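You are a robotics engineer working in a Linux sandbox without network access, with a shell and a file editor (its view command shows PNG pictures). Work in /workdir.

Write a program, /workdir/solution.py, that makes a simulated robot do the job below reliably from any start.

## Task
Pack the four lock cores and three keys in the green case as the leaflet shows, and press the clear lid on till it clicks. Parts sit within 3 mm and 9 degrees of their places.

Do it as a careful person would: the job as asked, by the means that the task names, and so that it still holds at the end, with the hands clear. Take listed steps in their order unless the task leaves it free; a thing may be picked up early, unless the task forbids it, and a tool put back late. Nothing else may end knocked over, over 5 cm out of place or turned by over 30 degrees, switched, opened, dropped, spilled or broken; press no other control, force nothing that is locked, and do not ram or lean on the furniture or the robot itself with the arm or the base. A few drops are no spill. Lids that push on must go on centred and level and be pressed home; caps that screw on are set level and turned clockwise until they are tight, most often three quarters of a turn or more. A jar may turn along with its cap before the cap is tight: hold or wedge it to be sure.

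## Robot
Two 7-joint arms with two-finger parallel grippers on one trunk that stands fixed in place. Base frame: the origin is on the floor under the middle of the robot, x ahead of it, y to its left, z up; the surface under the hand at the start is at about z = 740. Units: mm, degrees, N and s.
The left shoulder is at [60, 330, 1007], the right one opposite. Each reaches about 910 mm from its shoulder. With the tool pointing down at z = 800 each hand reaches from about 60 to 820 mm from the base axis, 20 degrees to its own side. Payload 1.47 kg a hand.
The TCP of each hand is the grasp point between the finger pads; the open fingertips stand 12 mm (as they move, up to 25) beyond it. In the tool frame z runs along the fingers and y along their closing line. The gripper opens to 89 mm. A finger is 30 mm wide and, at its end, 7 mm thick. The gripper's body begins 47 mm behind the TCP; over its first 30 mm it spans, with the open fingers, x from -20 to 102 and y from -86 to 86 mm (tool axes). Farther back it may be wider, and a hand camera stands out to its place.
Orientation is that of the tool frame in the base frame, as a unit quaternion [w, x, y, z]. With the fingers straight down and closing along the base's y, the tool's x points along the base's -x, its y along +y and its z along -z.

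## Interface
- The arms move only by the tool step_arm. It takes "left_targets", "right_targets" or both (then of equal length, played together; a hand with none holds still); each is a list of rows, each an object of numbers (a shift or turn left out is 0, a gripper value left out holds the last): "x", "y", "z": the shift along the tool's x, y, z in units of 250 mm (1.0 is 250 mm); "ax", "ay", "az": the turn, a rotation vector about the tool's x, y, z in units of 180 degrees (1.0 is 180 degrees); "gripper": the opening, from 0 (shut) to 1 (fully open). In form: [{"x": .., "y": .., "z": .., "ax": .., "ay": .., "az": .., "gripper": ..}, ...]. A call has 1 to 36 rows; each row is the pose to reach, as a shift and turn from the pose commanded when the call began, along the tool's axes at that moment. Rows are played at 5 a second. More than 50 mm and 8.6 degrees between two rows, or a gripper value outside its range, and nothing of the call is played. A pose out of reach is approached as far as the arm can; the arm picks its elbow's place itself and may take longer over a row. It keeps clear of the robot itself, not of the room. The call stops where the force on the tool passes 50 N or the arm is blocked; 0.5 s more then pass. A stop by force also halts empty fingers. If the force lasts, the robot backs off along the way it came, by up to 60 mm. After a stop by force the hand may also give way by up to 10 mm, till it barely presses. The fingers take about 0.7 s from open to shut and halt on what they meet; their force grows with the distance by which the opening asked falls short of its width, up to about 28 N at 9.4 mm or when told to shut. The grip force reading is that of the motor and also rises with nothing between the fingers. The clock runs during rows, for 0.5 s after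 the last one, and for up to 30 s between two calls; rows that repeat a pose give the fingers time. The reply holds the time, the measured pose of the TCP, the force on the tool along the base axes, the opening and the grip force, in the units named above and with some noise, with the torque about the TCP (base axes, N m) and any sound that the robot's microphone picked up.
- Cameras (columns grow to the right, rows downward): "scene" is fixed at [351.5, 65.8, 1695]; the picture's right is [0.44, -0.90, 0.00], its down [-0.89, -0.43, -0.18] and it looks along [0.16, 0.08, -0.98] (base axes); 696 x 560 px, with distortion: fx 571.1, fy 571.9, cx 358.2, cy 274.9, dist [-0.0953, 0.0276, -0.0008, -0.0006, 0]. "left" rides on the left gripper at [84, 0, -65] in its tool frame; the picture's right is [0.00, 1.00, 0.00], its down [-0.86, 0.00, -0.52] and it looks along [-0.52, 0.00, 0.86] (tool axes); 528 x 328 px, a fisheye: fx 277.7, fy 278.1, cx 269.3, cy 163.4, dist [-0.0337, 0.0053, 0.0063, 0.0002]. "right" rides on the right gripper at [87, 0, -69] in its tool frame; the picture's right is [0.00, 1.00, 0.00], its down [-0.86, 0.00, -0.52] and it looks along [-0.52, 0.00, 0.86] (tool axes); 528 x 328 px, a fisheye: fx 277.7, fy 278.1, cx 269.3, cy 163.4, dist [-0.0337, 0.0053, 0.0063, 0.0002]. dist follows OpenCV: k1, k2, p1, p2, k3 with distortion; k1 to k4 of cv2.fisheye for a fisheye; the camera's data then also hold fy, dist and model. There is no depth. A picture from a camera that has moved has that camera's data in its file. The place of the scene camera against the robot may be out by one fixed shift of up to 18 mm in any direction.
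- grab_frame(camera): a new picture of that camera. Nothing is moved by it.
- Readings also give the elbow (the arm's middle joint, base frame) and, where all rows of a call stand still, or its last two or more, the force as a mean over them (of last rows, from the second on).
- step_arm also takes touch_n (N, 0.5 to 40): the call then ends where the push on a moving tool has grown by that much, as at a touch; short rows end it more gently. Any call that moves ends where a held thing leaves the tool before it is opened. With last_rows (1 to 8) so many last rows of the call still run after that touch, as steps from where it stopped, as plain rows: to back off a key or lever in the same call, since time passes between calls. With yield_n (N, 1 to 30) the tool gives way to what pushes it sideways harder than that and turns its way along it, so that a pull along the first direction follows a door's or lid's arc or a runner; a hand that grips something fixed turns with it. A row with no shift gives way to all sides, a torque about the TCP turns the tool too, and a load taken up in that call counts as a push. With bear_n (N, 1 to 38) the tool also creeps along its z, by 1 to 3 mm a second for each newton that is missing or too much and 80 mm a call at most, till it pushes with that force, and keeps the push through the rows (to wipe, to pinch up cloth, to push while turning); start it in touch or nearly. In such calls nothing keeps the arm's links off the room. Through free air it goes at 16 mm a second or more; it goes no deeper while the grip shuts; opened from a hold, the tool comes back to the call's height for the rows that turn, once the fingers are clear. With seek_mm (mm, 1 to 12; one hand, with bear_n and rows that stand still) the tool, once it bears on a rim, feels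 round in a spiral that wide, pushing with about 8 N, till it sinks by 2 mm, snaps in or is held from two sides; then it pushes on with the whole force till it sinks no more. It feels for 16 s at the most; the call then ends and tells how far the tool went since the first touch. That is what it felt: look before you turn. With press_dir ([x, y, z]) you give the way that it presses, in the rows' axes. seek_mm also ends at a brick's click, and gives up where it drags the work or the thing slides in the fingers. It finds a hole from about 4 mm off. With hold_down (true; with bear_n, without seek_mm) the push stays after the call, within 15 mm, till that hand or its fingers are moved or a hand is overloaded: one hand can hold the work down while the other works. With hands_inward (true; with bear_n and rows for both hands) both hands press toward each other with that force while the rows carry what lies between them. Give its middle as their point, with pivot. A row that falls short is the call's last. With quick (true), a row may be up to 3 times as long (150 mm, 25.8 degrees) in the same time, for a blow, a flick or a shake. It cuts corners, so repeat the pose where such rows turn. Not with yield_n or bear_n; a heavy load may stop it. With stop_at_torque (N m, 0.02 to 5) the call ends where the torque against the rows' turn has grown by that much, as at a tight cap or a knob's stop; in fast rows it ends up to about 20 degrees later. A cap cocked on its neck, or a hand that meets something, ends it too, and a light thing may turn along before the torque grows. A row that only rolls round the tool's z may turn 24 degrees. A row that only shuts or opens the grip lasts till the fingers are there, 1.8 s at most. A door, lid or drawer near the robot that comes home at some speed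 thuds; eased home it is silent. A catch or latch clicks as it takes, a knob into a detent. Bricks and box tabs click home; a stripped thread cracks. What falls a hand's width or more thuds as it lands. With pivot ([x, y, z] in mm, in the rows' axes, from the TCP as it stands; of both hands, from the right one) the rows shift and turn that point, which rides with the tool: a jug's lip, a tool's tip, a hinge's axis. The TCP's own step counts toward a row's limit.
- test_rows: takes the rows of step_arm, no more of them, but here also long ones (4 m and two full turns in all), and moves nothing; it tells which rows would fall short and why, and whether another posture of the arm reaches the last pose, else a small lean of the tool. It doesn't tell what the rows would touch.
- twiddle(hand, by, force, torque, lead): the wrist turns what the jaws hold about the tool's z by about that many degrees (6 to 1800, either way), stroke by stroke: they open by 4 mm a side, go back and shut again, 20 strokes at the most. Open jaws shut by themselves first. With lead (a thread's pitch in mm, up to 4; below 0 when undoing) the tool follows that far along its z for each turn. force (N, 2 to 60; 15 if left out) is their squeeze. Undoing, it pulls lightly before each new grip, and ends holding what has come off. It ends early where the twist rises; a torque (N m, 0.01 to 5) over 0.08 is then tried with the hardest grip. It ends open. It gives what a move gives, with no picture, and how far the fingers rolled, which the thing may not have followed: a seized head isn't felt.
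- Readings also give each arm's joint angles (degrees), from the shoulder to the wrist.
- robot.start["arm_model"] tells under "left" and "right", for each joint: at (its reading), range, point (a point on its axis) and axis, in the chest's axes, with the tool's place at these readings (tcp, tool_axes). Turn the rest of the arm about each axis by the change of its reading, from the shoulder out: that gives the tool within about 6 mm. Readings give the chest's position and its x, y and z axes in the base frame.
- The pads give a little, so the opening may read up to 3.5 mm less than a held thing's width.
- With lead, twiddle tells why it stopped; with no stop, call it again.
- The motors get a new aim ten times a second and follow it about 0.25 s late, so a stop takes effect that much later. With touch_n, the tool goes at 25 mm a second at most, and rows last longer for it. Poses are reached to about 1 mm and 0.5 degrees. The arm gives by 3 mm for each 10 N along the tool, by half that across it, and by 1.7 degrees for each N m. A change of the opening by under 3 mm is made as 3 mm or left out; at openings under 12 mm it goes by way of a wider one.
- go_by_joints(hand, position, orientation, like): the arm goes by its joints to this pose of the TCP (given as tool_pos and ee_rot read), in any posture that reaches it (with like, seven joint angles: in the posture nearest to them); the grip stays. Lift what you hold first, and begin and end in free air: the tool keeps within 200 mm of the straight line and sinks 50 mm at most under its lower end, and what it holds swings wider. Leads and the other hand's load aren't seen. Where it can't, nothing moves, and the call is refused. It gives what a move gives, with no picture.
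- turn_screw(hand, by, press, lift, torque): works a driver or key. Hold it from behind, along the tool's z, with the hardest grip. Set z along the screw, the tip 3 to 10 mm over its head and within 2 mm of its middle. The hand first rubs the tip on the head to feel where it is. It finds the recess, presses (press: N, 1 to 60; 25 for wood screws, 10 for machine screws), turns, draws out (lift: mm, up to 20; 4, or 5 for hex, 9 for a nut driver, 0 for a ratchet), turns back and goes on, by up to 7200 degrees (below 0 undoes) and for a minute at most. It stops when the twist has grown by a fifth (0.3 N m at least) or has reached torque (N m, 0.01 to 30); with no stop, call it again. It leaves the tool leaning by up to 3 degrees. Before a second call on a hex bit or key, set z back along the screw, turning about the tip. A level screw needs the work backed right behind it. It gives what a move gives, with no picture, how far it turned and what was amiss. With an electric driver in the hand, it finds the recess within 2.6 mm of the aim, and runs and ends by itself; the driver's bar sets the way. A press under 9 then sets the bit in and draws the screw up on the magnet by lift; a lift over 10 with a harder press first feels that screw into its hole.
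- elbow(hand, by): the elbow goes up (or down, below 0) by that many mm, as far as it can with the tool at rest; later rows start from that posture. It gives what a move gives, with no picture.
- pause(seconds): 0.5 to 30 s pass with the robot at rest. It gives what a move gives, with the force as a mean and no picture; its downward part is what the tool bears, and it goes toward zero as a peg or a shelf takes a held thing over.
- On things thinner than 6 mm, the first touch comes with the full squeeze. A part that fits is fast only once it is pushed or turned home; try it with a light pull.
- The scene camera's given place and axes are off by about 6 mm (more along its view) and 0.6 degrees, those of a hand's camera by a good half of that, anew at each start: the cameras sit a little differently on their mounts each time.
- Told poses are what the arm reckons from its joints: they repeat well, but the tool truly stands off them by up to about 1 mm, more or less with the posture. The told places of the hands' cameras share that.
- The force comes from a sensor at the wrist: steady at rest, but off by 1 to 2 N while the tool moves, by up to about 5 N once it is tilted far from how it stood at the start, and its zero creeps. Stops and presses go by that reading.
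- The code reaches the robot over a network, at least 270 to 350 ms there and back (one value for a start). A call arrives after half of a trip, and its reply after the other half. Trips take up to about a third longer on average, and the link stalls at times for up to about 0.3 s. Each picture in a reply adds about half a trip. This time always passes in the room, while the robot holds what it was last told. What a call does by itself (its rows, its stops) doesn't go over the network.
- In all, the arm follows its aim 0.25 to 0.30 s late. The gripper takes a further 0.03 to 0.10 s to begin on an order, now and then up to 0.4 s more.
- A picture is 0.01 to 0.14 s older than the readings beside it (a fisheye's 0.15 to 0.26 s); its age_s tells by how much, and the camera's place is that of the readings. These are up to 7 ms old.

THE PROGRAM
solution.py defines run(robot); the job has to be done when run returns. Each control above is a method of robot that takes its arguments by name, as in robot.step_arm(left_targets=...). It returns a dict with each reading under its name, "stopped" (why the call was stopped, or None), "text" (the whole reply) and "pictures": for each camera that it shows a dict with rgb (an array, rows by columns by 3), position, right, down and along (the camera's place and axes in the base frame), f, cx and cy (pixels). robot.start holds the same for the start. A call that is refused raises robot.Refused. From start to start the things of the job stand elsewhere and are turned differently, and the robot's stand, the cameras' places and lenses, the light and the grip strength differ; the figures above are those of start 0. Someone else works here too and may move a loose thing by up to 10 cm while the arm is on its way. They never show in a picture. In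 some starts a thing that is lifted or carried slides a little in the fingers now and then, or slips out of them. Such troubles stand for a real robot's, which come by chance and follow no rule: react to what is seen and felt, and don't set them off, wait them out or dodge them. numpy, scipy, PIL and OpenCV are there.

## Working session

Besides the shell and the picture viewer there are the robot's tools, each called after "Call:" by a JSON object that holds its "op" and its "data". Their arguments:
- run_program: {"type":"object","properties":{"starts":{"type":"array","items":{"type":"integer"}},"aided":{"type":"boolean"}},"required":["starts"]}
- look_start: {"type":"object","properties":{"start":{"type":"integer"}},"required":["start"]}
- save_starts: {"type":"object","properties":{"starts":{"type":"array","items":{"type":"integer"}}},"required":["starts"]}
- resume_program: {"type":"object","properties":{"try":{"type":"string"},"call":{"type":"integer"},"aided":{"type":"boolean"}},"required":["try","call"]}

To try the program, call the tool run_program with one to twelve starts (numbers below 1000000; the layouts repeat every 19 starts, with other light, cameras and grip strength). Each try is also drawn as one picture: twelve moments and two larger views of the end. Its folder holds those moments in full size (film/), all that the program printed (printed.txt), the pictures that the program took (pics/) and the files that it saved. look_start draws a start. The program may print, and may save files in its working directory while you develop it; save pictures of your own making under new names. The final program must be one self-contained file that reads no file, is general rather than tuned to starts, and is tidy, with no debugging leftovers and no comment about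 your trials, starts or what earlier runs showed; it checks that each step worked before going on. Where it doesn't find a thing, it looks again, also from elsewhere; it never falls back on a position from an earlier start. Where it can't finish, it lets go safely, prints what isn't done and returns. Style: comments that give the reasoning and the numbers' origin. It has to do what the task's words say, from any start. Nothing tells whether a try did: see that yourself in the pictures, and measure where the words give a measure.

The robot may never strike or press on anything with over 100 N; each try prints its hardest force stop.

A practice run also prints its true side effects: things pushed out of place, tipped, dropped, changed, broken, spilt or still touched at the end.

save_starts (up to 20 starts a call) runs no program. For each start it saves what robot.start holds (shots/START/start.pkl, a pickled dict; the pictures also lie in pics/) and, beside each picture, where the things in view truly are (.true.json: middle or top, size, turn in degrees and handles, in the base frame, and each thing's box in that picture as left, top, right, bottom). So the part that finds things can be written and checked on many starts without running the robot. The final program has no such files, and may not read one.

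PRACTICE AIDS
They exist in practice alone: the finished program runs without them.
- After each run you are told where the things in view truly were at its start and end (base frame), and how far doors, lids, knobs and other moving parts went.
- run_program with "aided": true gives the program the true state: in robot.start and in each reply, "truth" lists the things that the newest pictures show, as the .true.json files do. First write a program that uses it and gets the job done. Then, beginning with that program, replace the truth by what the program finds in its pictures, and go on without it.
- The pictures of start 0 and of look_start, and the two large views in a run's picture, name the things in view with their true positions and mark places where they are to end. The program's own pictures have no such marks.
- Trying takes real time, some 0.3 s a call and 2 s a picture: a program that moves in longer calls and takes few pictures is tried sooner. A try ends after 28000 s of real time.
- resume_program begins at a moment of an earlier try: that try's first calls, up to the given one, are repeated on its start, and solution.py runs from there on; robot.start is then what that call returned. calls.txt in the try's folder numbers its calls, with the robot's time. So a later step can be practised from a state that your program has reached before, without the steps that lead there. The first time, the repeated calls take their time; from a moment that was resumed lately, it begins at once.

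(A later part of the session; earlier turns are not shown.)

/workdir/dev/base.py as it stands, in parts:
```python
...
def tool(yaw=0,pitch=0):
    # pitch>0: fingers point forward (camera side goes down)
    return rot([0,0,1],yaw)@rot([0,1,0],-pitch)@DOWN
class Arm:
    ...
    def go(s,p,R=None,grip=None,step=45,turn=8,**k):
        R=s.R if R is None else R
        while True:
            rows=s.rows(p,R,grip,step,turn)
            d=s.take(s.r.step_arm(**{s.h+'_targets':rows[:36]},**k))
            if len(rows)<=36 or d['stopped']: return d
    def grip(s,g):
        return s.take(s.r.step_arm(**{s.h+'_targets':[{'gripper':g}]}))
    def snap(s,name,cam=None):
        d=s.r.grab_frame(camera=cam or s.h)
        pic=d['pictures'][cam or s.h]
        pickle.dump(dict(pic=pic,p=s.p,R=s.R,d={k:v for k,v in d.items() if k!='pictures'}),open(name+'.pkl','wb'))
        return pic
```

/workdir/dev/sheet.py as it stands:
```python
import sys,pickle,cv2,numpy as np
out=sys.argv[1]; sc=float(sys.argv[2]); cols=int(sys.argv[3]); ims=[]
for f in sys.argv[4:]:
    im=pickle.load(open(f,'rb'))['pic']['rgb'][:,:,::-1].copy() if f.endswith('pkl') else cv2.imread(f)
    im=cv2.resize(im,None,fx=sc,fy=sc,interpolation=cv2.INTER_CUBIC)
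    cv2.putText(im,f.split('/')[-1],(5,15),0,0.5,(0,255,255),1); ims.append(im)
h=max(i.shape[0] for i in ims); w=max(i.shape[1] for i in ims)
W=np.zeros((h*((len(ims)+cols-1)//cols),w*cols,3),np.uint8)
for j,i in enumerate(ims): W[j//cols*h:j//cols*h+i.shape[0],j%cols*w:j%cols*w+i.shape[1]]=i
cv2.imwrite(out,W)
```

View /workdir/v/s1.png

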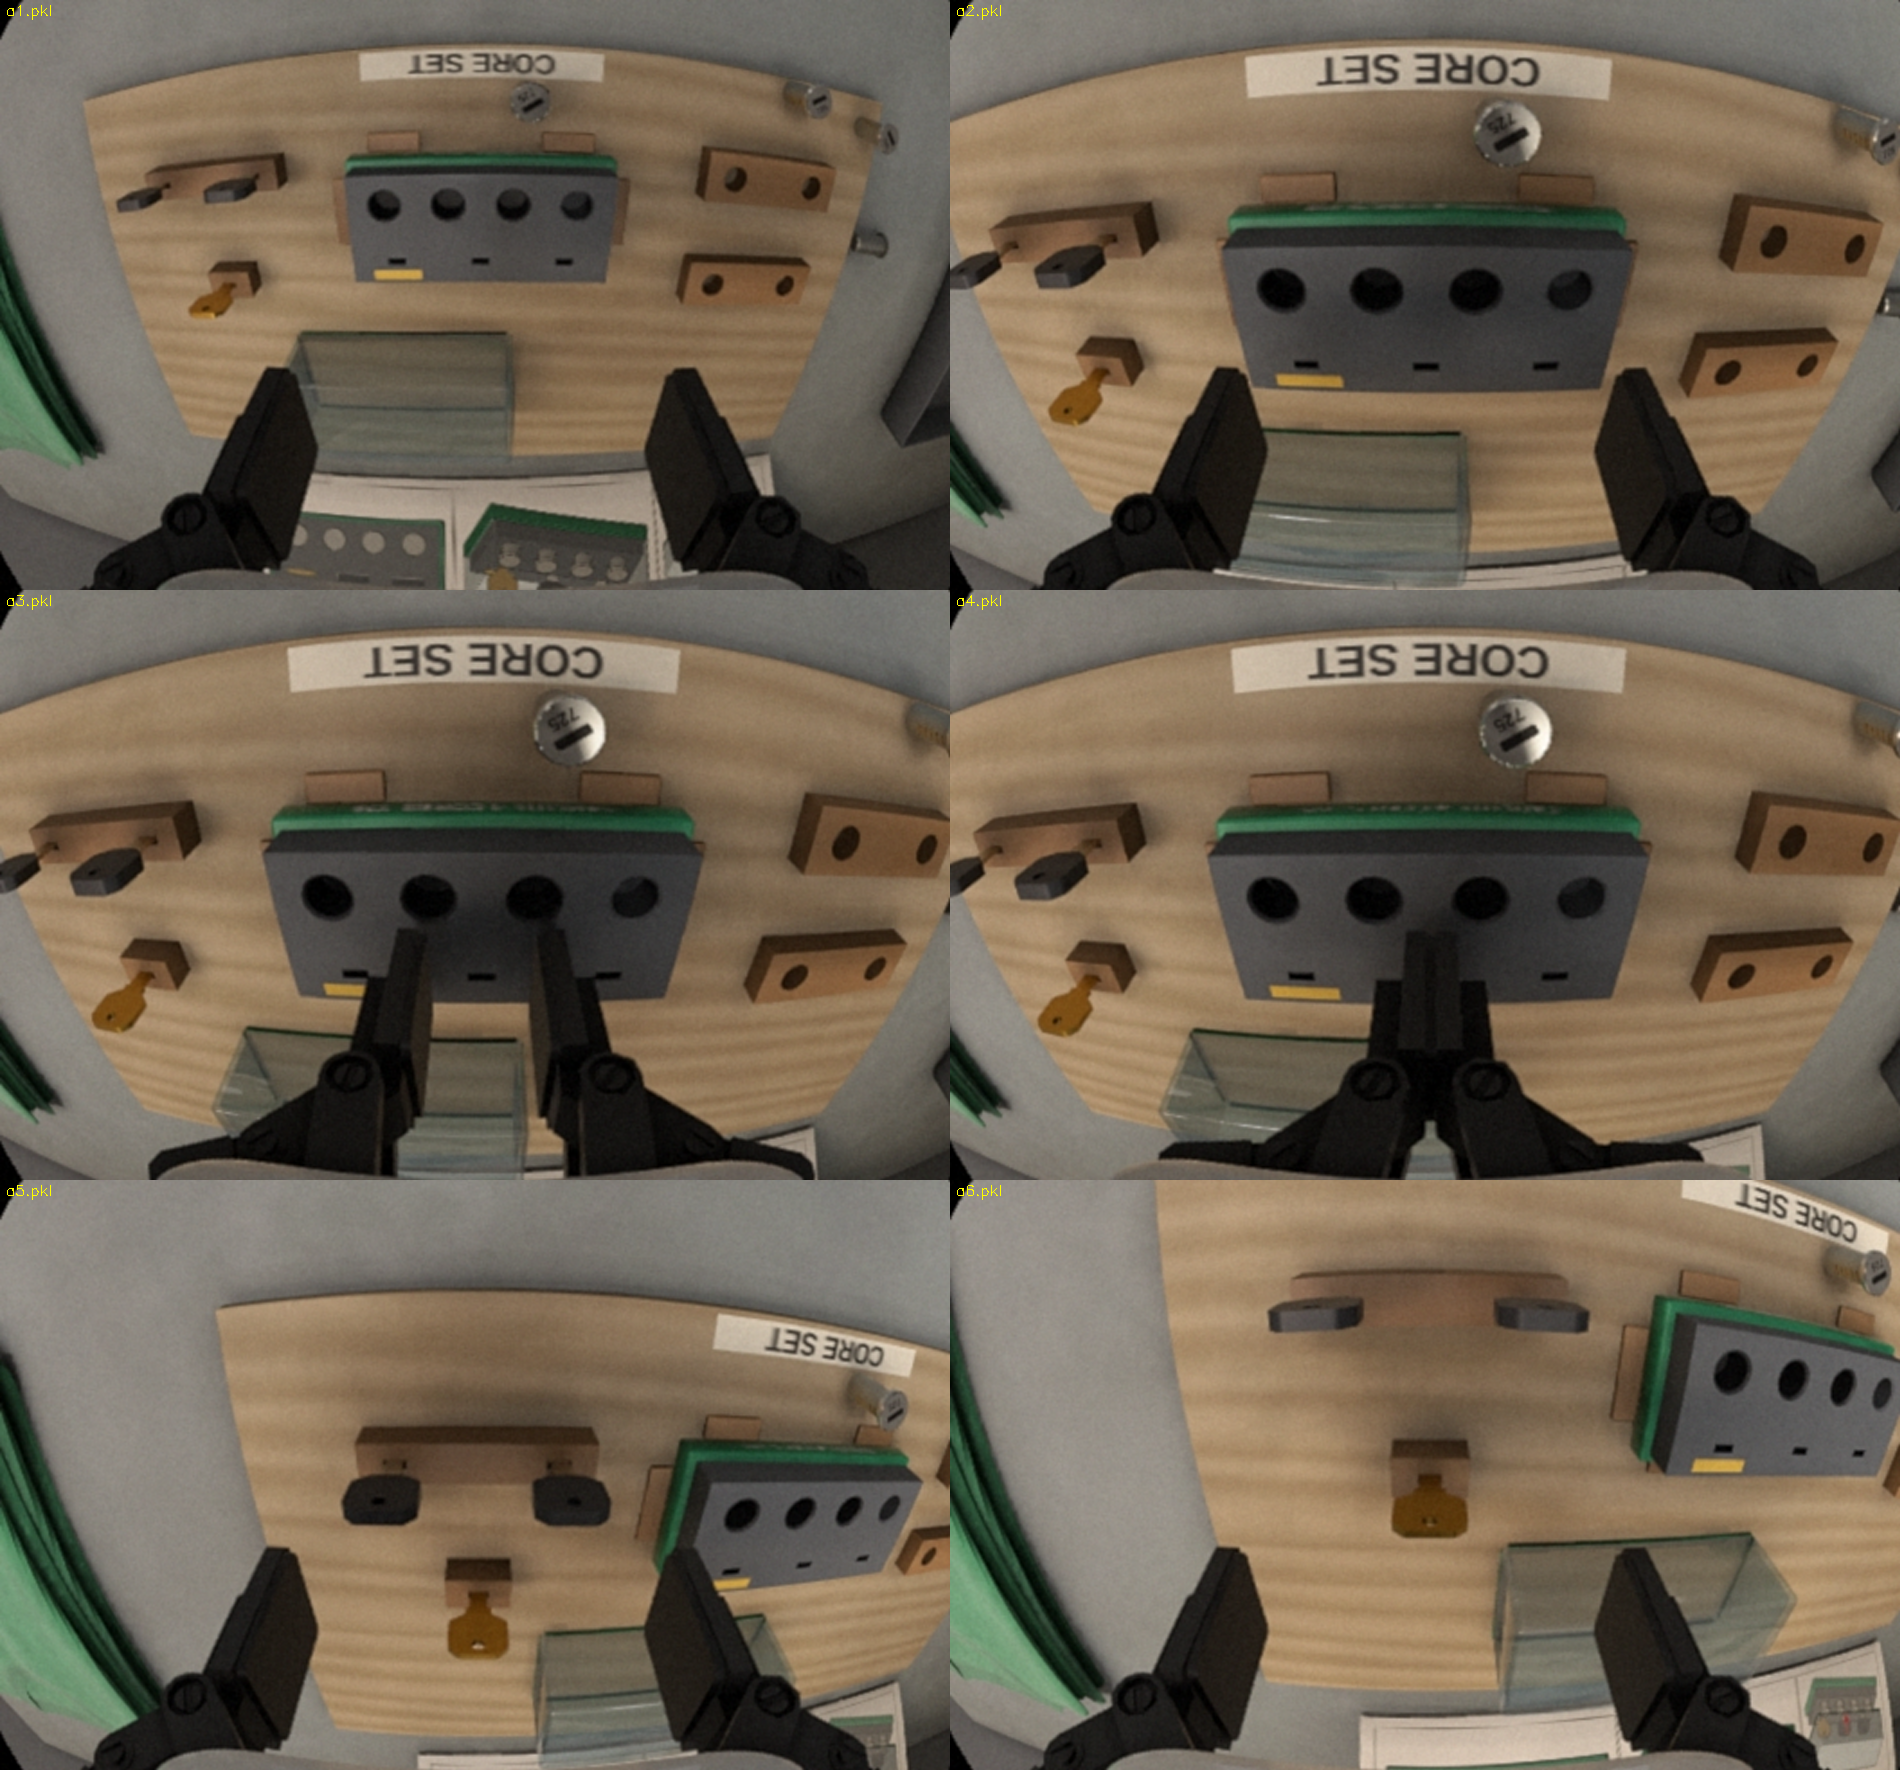

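View /workdir/v/s2.png

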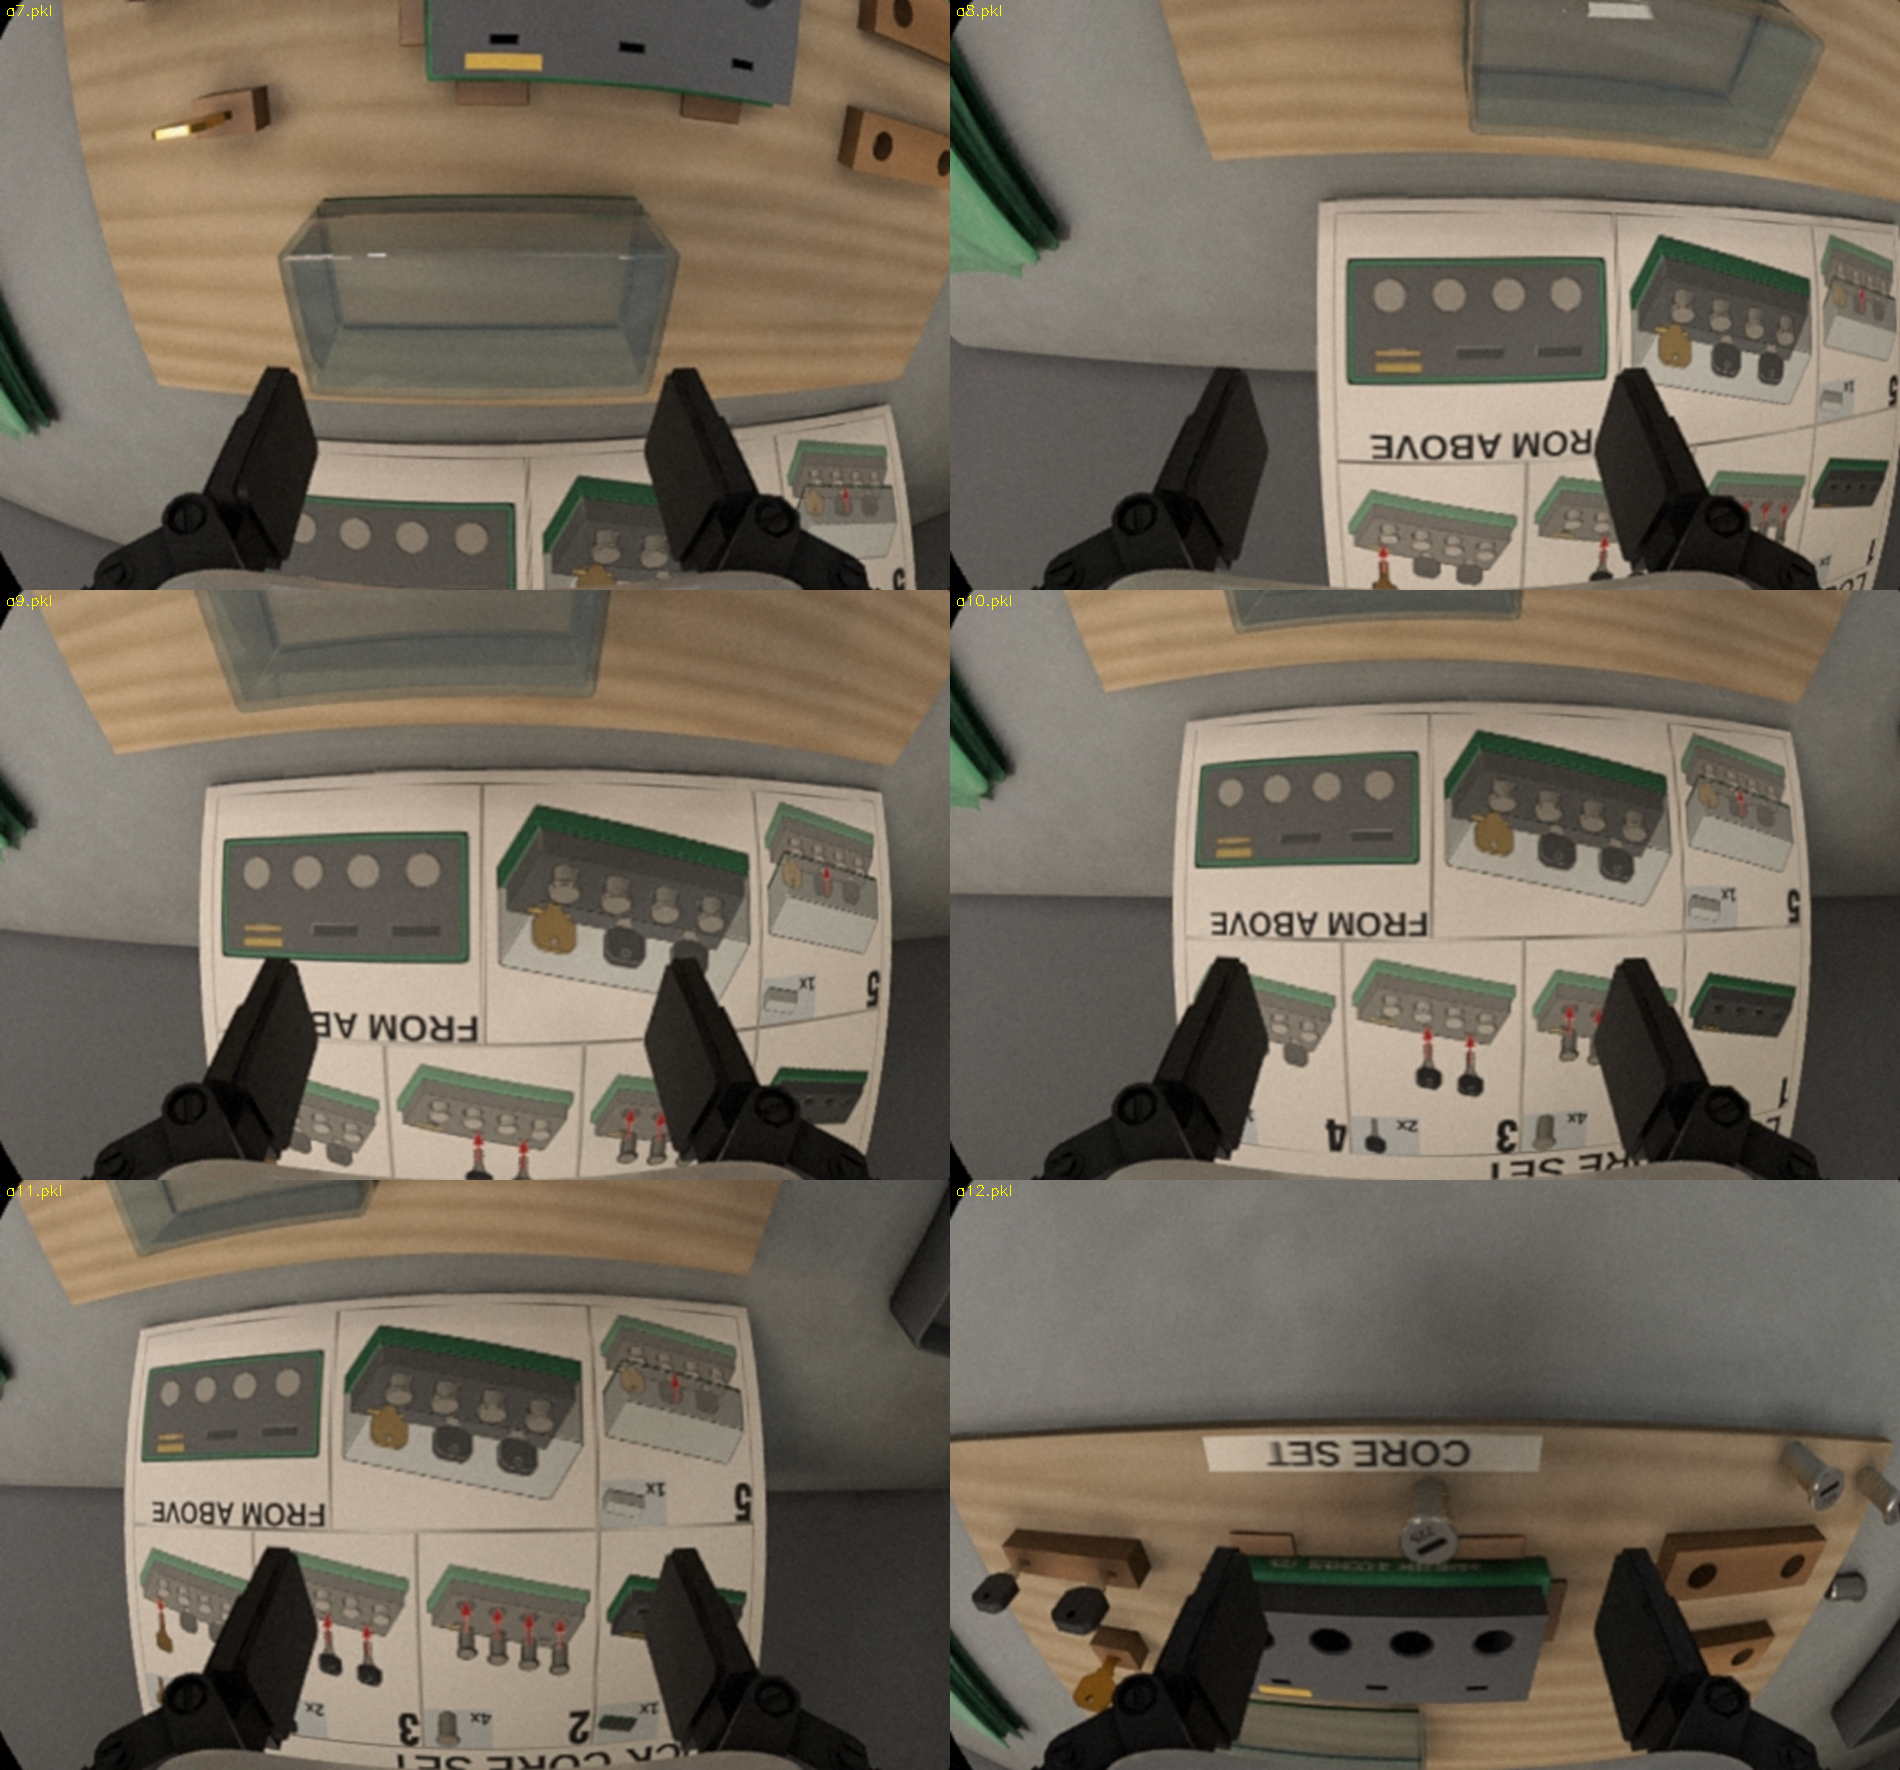

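View /workdir/v/s3.png

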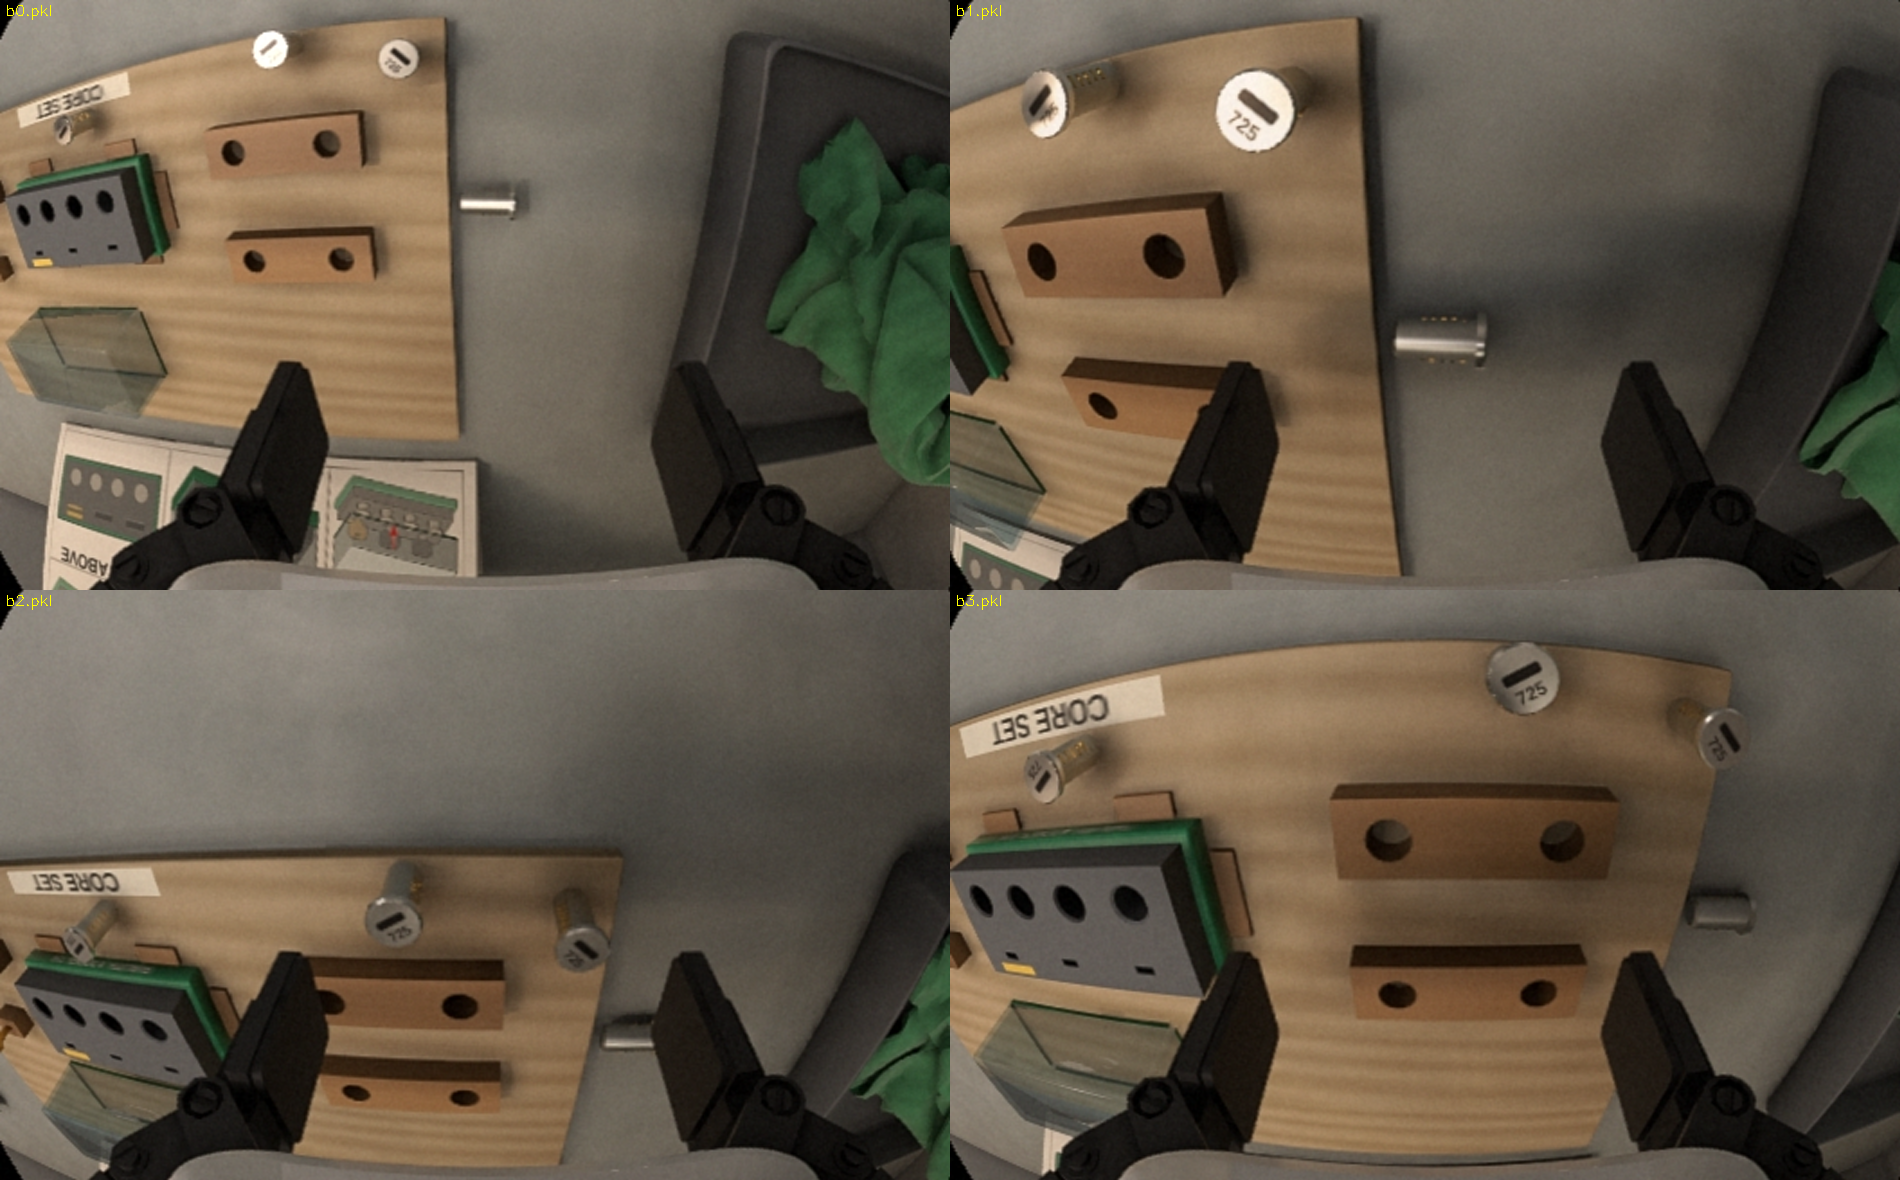

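```bash
cd /workdir; cat > dev/cam.py <<'EOF'
import numpy as np, cv2, pickle
from scipy.spatial.transform import Rotation as Rot
class View:
    def __init__(s,pic):
        s.rgb=pic['rgb']; s.C=np.array(pic['position'],float)
        A=np.array([pic['right'],pic['down'],pic['along']],float).T
        u,_,vt=np.linalg.svd(A); s.A=u@vt
        s.f=np.array([pic['f'],pic['fy']]); s.c=np.array([pic['cx'],pic['cy']]); s.k=np.array(pic['dist'],float); s.fish=pic['model']=='fisheye'
    def project(s,P):
        q=(np.asarray(P,float)-s.C)@s.A
        if s.fish:
            r=np.hypot(q[...,0],q[...,1])+1e-9; t=np.arctan2(r,q[...,2]); t2=t*t; k=s.k
            td=t*(1+t2*(k[0]+t2*(k[1]+t2*(k[2]+t2*k[3]))))
            return q[...,:2]*(td/r)[...,None]*s.f+s.c
        x=q[...,0]/q[...,2]; y=q[...,1]/q[...,2]; r2=x*x+y*y; k=s.k
        g=1+r2*(k[0]+r2*(k[1]+r2*k[4]))
        return np.stack([x*g+2*k[2]*x*y+k[3]*(r2+2*x*x), y*g+k[2]*(r2+2*y*y)+2*k[3]*x*y],-1)*s.f+s.c
    def ray(s,uv):
        uv=np.asarray(uv,float); d=(uv-s.c)/s.f; k=s.k
        if s.fish:
            td=np.linalg.norm(d,axis=-1)+1e-12; t=td.copy()
            for _ in range(8):
                t2=t*t; t=td/(1+t2*(k[0]+t2*(k[1]+t2*(k[2]+t2*k[3]))))
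            q=np.concatenate([d*(np.sin(t)/td)[...,None],np.cos(t)[...,None]],-1)
        else:
            n=cv2.undistortPoints(d.reshape(-1,1,2),np.eye(3),k).reshape(d.shape)
            q=np.concatenate([n,np.ones(n.shape[:-1]+(1,))],-1); q/=np.linalg.norm(q,axis=-1,keepdims=True)
        return q@s.A.T
    def hit(s,uv,z):
        r=s.ray(uv); return s.C+r*((z-s.C[2])/r[...,2])[...,None]
    def sample(s,P,img=None):
        uv=s.project(P).astype(np.float32)
        return cv2.remap(s.rgb if img is None else img,uv[...,0],uv[...,1],cv2.INTER_CUBIC)
    def ortho(s,x0,x1,y0,y1,z,res):
        # rows: x decreasing, columns: y decreasing
        X,Y=np.meshgrid(np.arange(x1,x0,-res),np.arange(y1,y0,-res),indexing='ij')
        return s.sample(np.stack([X,Y,np.full_like(X,z,dtype=float)],-1))
def load(f):
    d=pickle.load(open(f,'rb')); v=View(d['pic']); v.p=d['p']; v.R=d['R']; v.d=d['d']; return v
def grid(im,x1,y1,res,step=10):
    im=im.copy(); H,W=im.shape[:2]
    for x in np.arange(np.floor(x1/step)*step,x1-H*res,-step):
        r=int(round((x1-x)/res)); im[r,::3]=(255,255,0); cv2.putText(im,'%d'%x,(0,r),0,0.4,(255,255,0))
    for y in np.arange(np.floor(y1/step)*step,y1-W*res,-step):
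        c=int(round((y1-y)/res)); im[::3,c]=(255,255,0); cv2.putText(im,'%d'%y,(c,12),0,0.4,(255,255,0))
    return im
def save(f,im): cv2.imwrite(f,im[:,:,::-1])
EOF
cd dev; python3 -c "
from cam import *
ims=[]
for n in ['a1','a2','a7']:
    v=load(f'../runs/003_start0/{n}.pkl'); print(v.R.T@(v.C-v.p), (v.R.T@v.A).round(4), v.d['taken'])
    ims.append(grid(np.clip(v.ortho(495,585,-10,150,776,0.125)*1.6,0,255).astype(np.uint8),585,150,0.125))
save('../v/o1.png',np.vstack(ims[:2]))
print(v.d['truth'])
"
```

```text
[ 87.70594155   1.17077623 -69.60594155] [[ 0.0019 -0.8555 -0.5178]
 [ 1.     -0.0011  0.0056]
 [-0.0053 -0.5178  0.8555]] 
[ 87.37403865   1.4827962  -69.74352074] [[-0.00e+00 -8.56e-01 -5.17e-01]
 [ 1.00e+00 -7.00e-04  1.00e-03]
 [-1.20e-03 -5.17e-01  8.56e-01]] 
[ 87.4          1.18237496 -69.60834712] [[ 6.000e-04 -8.556e-01 -5.176e-01]
 [ 1.000e+00 -1.400e-03  3.500e-03]
 [-3.700e-03 -5.176e-01  8.556e-01]] 
[{'name': 'matched core', 'centre': [477.0, 283.0, 762.0], 'size': [17.0, 17.0, 27.0], 'yaw': 47.0, 'tilt': 0, 'foot_top_z': [749.0, 776.0]}, {'name': 'matched core', 'centre': [467.0, 228.0, 762.0], 'size': [17.0, 17.0, 27.0], 'yaw': 121.0, 'tilt': 0, 'foot_top_z': [749.0, 776.0]}, {'name': 'matched core', 'centre': [551.0, 319.0, 747.0], 'size': [17.0, 17.0, 27.0], 'yaw': -3.0, 'tilt': 84, 'foot_top_z': [734.0, 760.0]}, {'name': 'matched core', 'centre': [483.0, 90.0, 762.0], 'size': [17.0, 17.0, 27.0], 'yaw': -57.0, 'tilt': 0, 'foot_top_z': [749.0, 776.0]}, {'name': 'black-headed key', 'centre': [514.0, -40.0, 773.0], 'size': [22.0, 5.0, 48.0], 'yaw': -90.0, 'tilt': 3, 'foot_top_z': [749.0, 797.0]}, {'name': 'black-headed key', 'centre': [514.0, -95.0, 773.0], 'size': [22.0, 5.0, 48.0], 'yaw': -90.0, 'tilt': 3, 'foot_top_z': [749.0, 797.0]}, {'name':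 'fitting key', 'centre': [574.0, -67.0, 773.0], 'size': [22.0, 3.0, 48.0], 'yaw': -90.0, 'tilt': 3, 'foot_top_z': [749.0, 797.0]}, {'name': 'case lid', 'centre': [643.0, 25.0, 772.0], 'size': [125.0, 59.0, 47.0], 'yaw': -89.0, 'tilt': 0, 'foot_top_z': [749.0, 796.0]}, {'name': 'core set kit board', 'centre': [590.0, 70.0, 751.0], 'size': [460.0, 260.0, 23.0], 'yaw': -90.0, 'tilt': 0, 'foot_top_z': [740.0, 763.0]}, {'name': 'core case', 'centre': [540.0, 70.0, 762.0], 'size': [125.0, 59.0, 27.0], 'yaw': -90.0, 'tilt': 0, 'foot_top_z': [749.0, 776.0]}, {'name': 'core set leaflet', 'centre': [848.0, 103.0, 873.0], 'size': [420.0, 193.0, 265.0], 'yaw': -89.0, 'tilt': 0, 'foot_top_z': [740.0, 1005.0]}, {'name': 'green crew t-shirt', 'centre': [594.0, 609.0, 797.0], 'corners': [[487.0, 520.0, 754.0], [628.0, 496.0, 751.0], [680.0, 691.0, 847.0], [505.0, 726.0, 757.0]], 'top_z': 895.0, 'own_corners': [[503.0, 645.0, 746.0], [542.0, 615.0, 745.0], [487.0, 520.0, 754.0], [505.0, 580.0, 745.0]], 'lies_open': 0.11, 'neck': [632.0, 604.0, 841.0]}, {'name': 'shirt basket', 'centre': [590.0, 610.0, 762.0], 'size': [352.0, 272.0, 45.0], 'yaw': 90.0, 'tilt': 0, 'foot_top_z': [740.0, 785.0]}]
```

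View /workdir/v/o1.png

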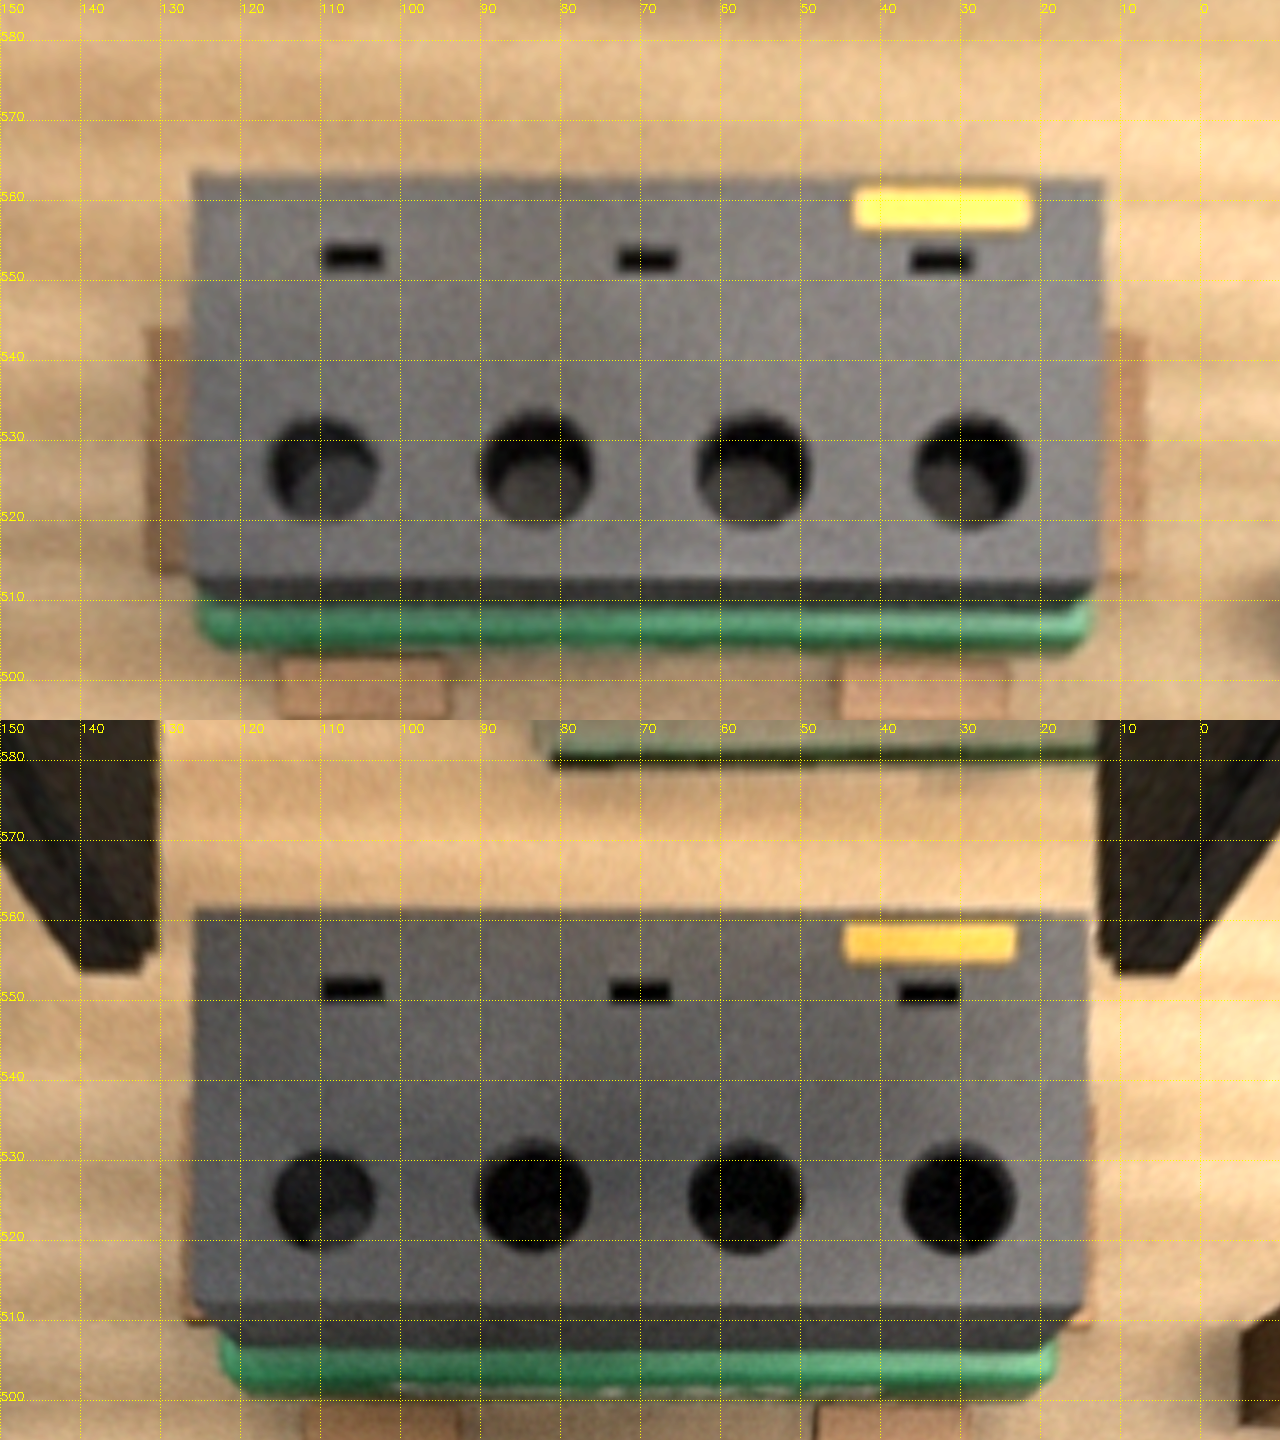

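```bash
cd /workdir; cat > dev/e2.py <<'EOF'
def show(A,tag):
    d=A.d; h=A.h
    print(tag,A.p.round(1),'F',d[h+'_force'],'w',d[h+'_gripper_width'],d[h+'_finger_force'],'|',d['stopped'],'|',[l for l in d['text'].split('\n') if not l.startswith(('left','right','chest','clock'))])
def truth(A,name,near=None):
    d=A.r.grab_frame(camera=A.h)
    for t in d['truth']:
        if name in t['name'] and (near is None or np.hypot(*(np.array(t['centre'][:2])-near[:2]))<25): print('   T',t['name'],t['centre'],t['yaw'],t['tilt'],t['foot_top_z'])
def run(robot):
    R=Arm(robot,'right')
    R.go([400,-100,790],tool())
    for w in [89,75,62,40,25,17,5,0]:
        R.go([400,-100,772],tool(),grip=w/89); R.grip(w/89)
        R.go([400,-100,745],step=2,touch_n=3); show(R,'touch %d'%w)
    R.go([400,-100,850],tool(),grip=0.4)
    R.go([483,90,850],tool()); R.go([483,90,793],tool()); R.go([483,90,793],tool()); R.snap('c0')
    R.grip(0); show(R,'grip'); R.snap('c1')
    R.go([483,90,835],tool()); R.snap('c2'); truth(R,'core',[483,90])
    R.go([526.5,83.7,825],tool());R.go([526.5,83.7,825],tool()); R.snap('c3'); truth(R,'matched',[526,83])
    for z in range(821,799,-2):
        R.go([526.5,83.7,z],tool()); show(R,'ins')
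        if R.d['right_force'][2]>15: break
    R.snap('c4'); truth(R,'matched',[526,83])
    R.grip(23/89); show(R,'open'); R.go(R.p+[0,0,30]); R.snap('c5'); truth(R,'matched',[526,83])
    # key
    R.go([514,-40,860],tool(-90),grip=0.25);R.go([514,-40,840],tool(-90)); R.snap('k0')
    R.go([514,-40,806],tool(-90));R.go([514,-40,806],tool(-90)); R.snap('k1'); R.grip(0); show(R,'key'); truth(R,'black',[514,-40])
    R.go([514,-40,830],tool(-90),step=5); show(R,'lift'); R.go([514,-40,850],tool(-90)); R.snap('k2'); truth(R,'black',[514,-40])
    R.go([553,70,850],tool(-90));R.go([553,70,838],tool(-90));R.go([553,70,838],tool(-90)); R.snap('k3'); truth(R,'black',[553,70])
    for z in range(834,806,-2):
        R.go([553,70,z],tool(-90)); show(R,'ins')
        if R.d['right_force'][2]>10: break
    R.snap('k4'); truth(R,'black',[553,70])
EOF
cat dev/base.py dev/e2.py > solution.py
```

```text
(no output)
```

Call:
{"op": "run_program", "data": {"starts": [0], "aided": true}}

```text
start 0: the program ran to its end; ended at 112 s after 89 calls; force stops 0; side effects: set key0 is still touched; picture: runs/004_start0/film.png
truly, at the start (base frame, mm): matched core middle [477.0, 283.0, 762.0], turned 47.0 degrees; matched core middle [467.0, 228.0, 762.0], turned 121.0 degrees; matched core middle [551.0, 319.0, 747.0], turned -3.0 degrees; matched core middle [483.0, 90.0, 762.0], turned -57.0 degrees; black-headed key middle [514.0, -40.0, 773.0], turned -90.0 degrees; black-headed key middle [514.0, -95.0, 773.0], turned -90.0 degrees; fitting key middle [574.0, -67.0, 773.0], turned -90.0 degrees; case lid middle [643.0, 25.0, 772.0], turned -89.0 degrees; green crew t-shirt middle [594.0, 609.0, 797.0], its own corners (two of the hem, then the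 upper outer ends) [[503.0, 645.0, 746.0], [542.0, 615.0, 745.0], [487.0, 520.0, 754.0], [505.0, 580.0, 745.0]], the middle of its top edge [632.0, 604.0, 841.0], 11% lying open; shirt basket middle [590.0, 610.0, 762.0], turned 90.0 degrees; core case middle [540.0, 70.0, 762.0], turned -90.0 degrees; core set kit board middle [590.0, 70.0, 751.0], turned -90.0 degrees; folded green t-shirt middle [624.0, -444.0, 769.0], turned -89.0 degrees
truly, at the end (base frame, mm): matched core middle [477.0, 283.0, 762.0], turned 47.0 degrees; matched core middle [467.0, 228.0, 762.0], turned 120.0 degrees; matched core middle [551.0, 319.0, 747.0], turned -3.0 degrees; matched core middle [527.0, 84.0, 774.0], turned -57.0 degrees; black-headed key middle [553.0, 71.0, 779.0], turned -90.0 degrees; black-headed key middle [514.0, -95.0, 773.0], turned -90.0 degrees; fitting key middle [574.0, -67.0, 773.0], turned -90.0 degrees; case lid middle [643.0, 25.0, 772.0], turned -89.0 degrees; core case middle [539.0, 70.0, 762.0], turned -90.0 degrees; core set kit board middle [590.0, 70.0, 751.0], turned -90.0 degrees; core set leaflet middle [848.0, 103.0, 873.0], turned -89.0 degrees; green crew t-shirt middle [594.0, 609.0, 797.0], its own corners (two of the hem, then the upper outer ends) [[503.0, 645.0, 746.0], [542.0, 615.0, 745.0], [487.0, 520.0, 754.0], [505.0, 580.0, 745.0]], the middle of its top edge [632.0, 604.0, 841.0], 11% lying open; shirt basket middle [590.0, 610.0, 762.0], turned 90.0 degrees
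 now lies on the row's line, as far along as the tool got"]
grip [482.9  90.  792.4] F [0.4, 0.4, -0.4] w 16.4 28.0 | None | []
   T matched core [483.0, 90.0, 805.0] -57.0 1 [791.0, 818.0]
   T matched core [526.0, 83.0, 795.0] -57.0 1 [781.0, 809.0]
ins [526.6  84.1 821.6] F [0.1, 0.8, 0.1] w 16.4 27.8 | None | []
ins [527.4  83.1 818.9] F [0.3, 0.2, -0.1] w 16.4 28.0 | None | []
ins [526.5  83.6 817.7] F [1.8, 0.7, 0.9] w 16.4 28.1 | None | []
ins [526.5  83.3 813.3] F [2.0, 0.0, -0.4] w 16.4 28.0 | None | []
ins [526.6  84.6 813.8] F [1.8, 0.0, -0.4] w 16.4 28.1 | None | []
ins [526.7  83.  810.7] F [2.2, -0.1, 0.7] w 16.4 28.2 | None | []
ins [526.3  84.5 810. ] F [1.8, 0.4, 0.1] w 16.4 27.4 | None | []
ins [526.3  83.  806.3] F [1.7, -0.4, 0.2] w 16.4 27.7 | None | []
ins [526.4  84.3 805.3] F [2.5, -0.6, 0.3] w 16.4 27.6 | None | []
ins [526.5  83.8 804.3] F [1.1, 0.1, 2.0] w 16.4 28.0 | None | []
ins [526.4  83.9 804.3] F [-0.1, -0.5, 7.8] w 16.4 28.1 | None | []
   T matched core [527.0, 84.0, 775.0] -57.0 1 [761.0, 788.0]
open [526.3  83.7 804.1] F [0.5, -0.1, 0.2] w 23.2 0.1 | None | []
   T matched core [527.0, 84.0, 774.0] -57.0 0 [761.0, 788.0]
key [515.  -39.8 807.5] F [0.3, 0.0, -0.1] w 4.8 26.9 | None | []
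   T black-headed key [515.0, -40.0, 773.0] -90.0 0 [749.0, 797.0]
lift [513.4 -39.5 830.2] F [0.5, -0.3, -0.4] w 5.2 26.2 | None | []
   T black-headed key [514.0, -41.0, 815.0] -90.0 1 [791.0, 839.0]
   T black-headed key [552.0, 70.0, 804.0] -90.0 0 [780.0, 828.0]
ins [553.2  70.5 833.8] F [0.4, -0.2, -0.3] w 4.8 26.3 | None | []
ins [553.8  69.5 831.5] F [0.7, -0.2, -0.3] w 4.8 26.4 | None | []
ins [553.5  69.9 831.6] F [2.4, -0.5, 0.8] w 4.8 26.6 | None | []
ins [553.6  70.3 828.1] F [3.8, -0.5, 1.2] w 5.2 26.4 | None | []
ins [553.1  69.9 826.5] F [4.8, 0.1, 1.3] w 5.2 26.1 | None | []
ins [553.2  69.4 823.4] F [5.2, 0.7, 1.8] w 5.2 26.0 | None | []
ins [552.9  69.5 823.1] F [5.1, -0.4, 1.7] w 5.2 26.7 | None | []
ins [553.   70.7 818.5] F [4.9, -0.7, 1.4] w 5.2 26.9 | None | []
ins [552.8  70.6 818.6] F [4.8, 0.1, 1.2] w 5.2 26.5 | None | []
ins [552.8  69.  815.8] F [4.1, 0.1, 0.9] w 5.2 26.7 | None | []
ins [553.8  69.6 813.5] F [4.1, -0.9, 0.9] w 5.2 26.4 | None | []
ins [553.8  69.9 813.5] F [4.6, -0.7, 2.1] w 5.2 26.3 | None | []
ins [553.4  70.1 813.5] F [3.9, -2.5, 7.7] w 5.2 26.9 | None | []
ins [553.8  70.4 813.5] F [1.6, -4.1, 14.7] w 5.2 26.7 | None | []
   T black-headed key [553.0, 71.0, 779.0] -90.0 1 [755.0, 803.0]
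```

```bash
cd /workdir/runs/004_start0; head -12 printed.txt; python3 ../../dev/sheet.py ../../v/s1.png 1.8 2 c1.pkl c2.pkl c3.pkl c5.pkl;python3 ../../dev/sheet.py ../../v/s2.png 1.8 2 k0.pkl k2.pkl k3.pkl k4.pkl
```

```text
touch 89 [ 399.9 -100.3  752.4] F [0.3, 0.0, 0.2] w 88.8 0.1 | stopped in row 12 (right hand): the force on the tool changed by as much as was asked; the commanded pose now lies on the row's line, as far along as the tool got | ["stopped in row 12 (right hand): the force on the tool changed by as much as was asked; the commanded pose now lies on the row's line, as far along as the tool got"]
touch 75 [ 400.2 -100.3  757.6] F [0.3, -0.2, 0.0] w 74.8 0.1 | stopped in row 9 (right hand): the force on the tool changed by as much as was asked; the commanded pose now lies on the row's line, as far along as the tool got | ["stopped in row 9 (right hand): the force on the tool changed by as much as was asked; the commanded pose now lies on the row's line, as far along as the tool got"]
touch 62 [400.2 -99.5 760.8] F [0.5, 0.3, 0.4] w 61.6 0.1 | stopped in row 8 (right hand): the force on the tool changed by as much as was asked; the commanded pose now lies on the row's line, as far along as the tool got | ["stopped in row 8 (right hand): the force on the tool changed by as much as was asked; the commanded pose now lies on the row's line, as far along as the tool got"]
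touch 40 [400.  -99.7 764.4] F [0.5, 0.0, 0.1] w 39.6 0.0 | stopped in row 6 (right hand): the force on the tool changed by as much as was asked; the commanded pose now lies on the row's line, as far along as the tool got | ["stopped in row 6 (right hand): the force on the tool changed by as much as was asked; the commanded pose now lies on the row's line, as far along as the tool got"]
touch 25 [ 399.9 -100.4  765.3] F [0.2, -0.3, -0.1] w 24.8 0.0 | stopped in row 5 (right hand): the force on the tool changed by as much as was asked; the commanded pose now lies on the row's line, as far along as the tool got | ["stopped in row 5 (right hand): the force on the tool changed by as much as was asked; the commanded pose now lies on the row's line, as far along as the tool got"]
touch 17 [399.8 -99.7 765.3] F [0.3, 0.6, -0.1] w 16.8 0.1 | stopped in row 5 (right hand): the force on the tool changed by as much as was asked; the commanded pose now lies on the row's line, as far along as the tool got | ["stopped in row 5 (right hand): the force on the tool changed by as much as was asked; the commanded pose now lies on the row's line, as far along as the tool got"]
touch 5 [ 399.8 -100.6  765. ] F [0.2, 0.1, 0.5] w 5.2 0.0 | stopped in row 5 (right hand): the force on the tool changed by as much as was asked; the commanded pose now lies on the row's line, as far along as the tool got | ["stopped in row 5 (right hand): the force on the tool changed by as much as was asked; the commanded pose now lies on the row's line, as far along as the tool got"]
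touch 0 [ 400.7 -100.4  764.6] F [0.3, 0.5, -0.1] w 0.0 20.1 | stopped in row 6 (right hand): the force on the tool changed by as much as was asked; the commanded pose now lies on the row's line, as far along as the tool got | ["stopped in row 6 (right hand): the force on the tool changed by as much as was asked; the commanded pose now lies on the row's line, as far along as the tool got"]
grip [482.9  90.  792.4] F [0.4, 0.4, -0.4] w 16.4 28.0 | None | []
   T matched core [483.0, 90.0, 805.0] -57.0 1 [791.0, 818.0]
   T matched core [526.0, 83.0, 795.0] -57.0 1 [781.0, 809.0]
ins [526.6  84.1 821.6] F [0.1, 0.8, 0.1] w 16.4 27.8 | None | []
```

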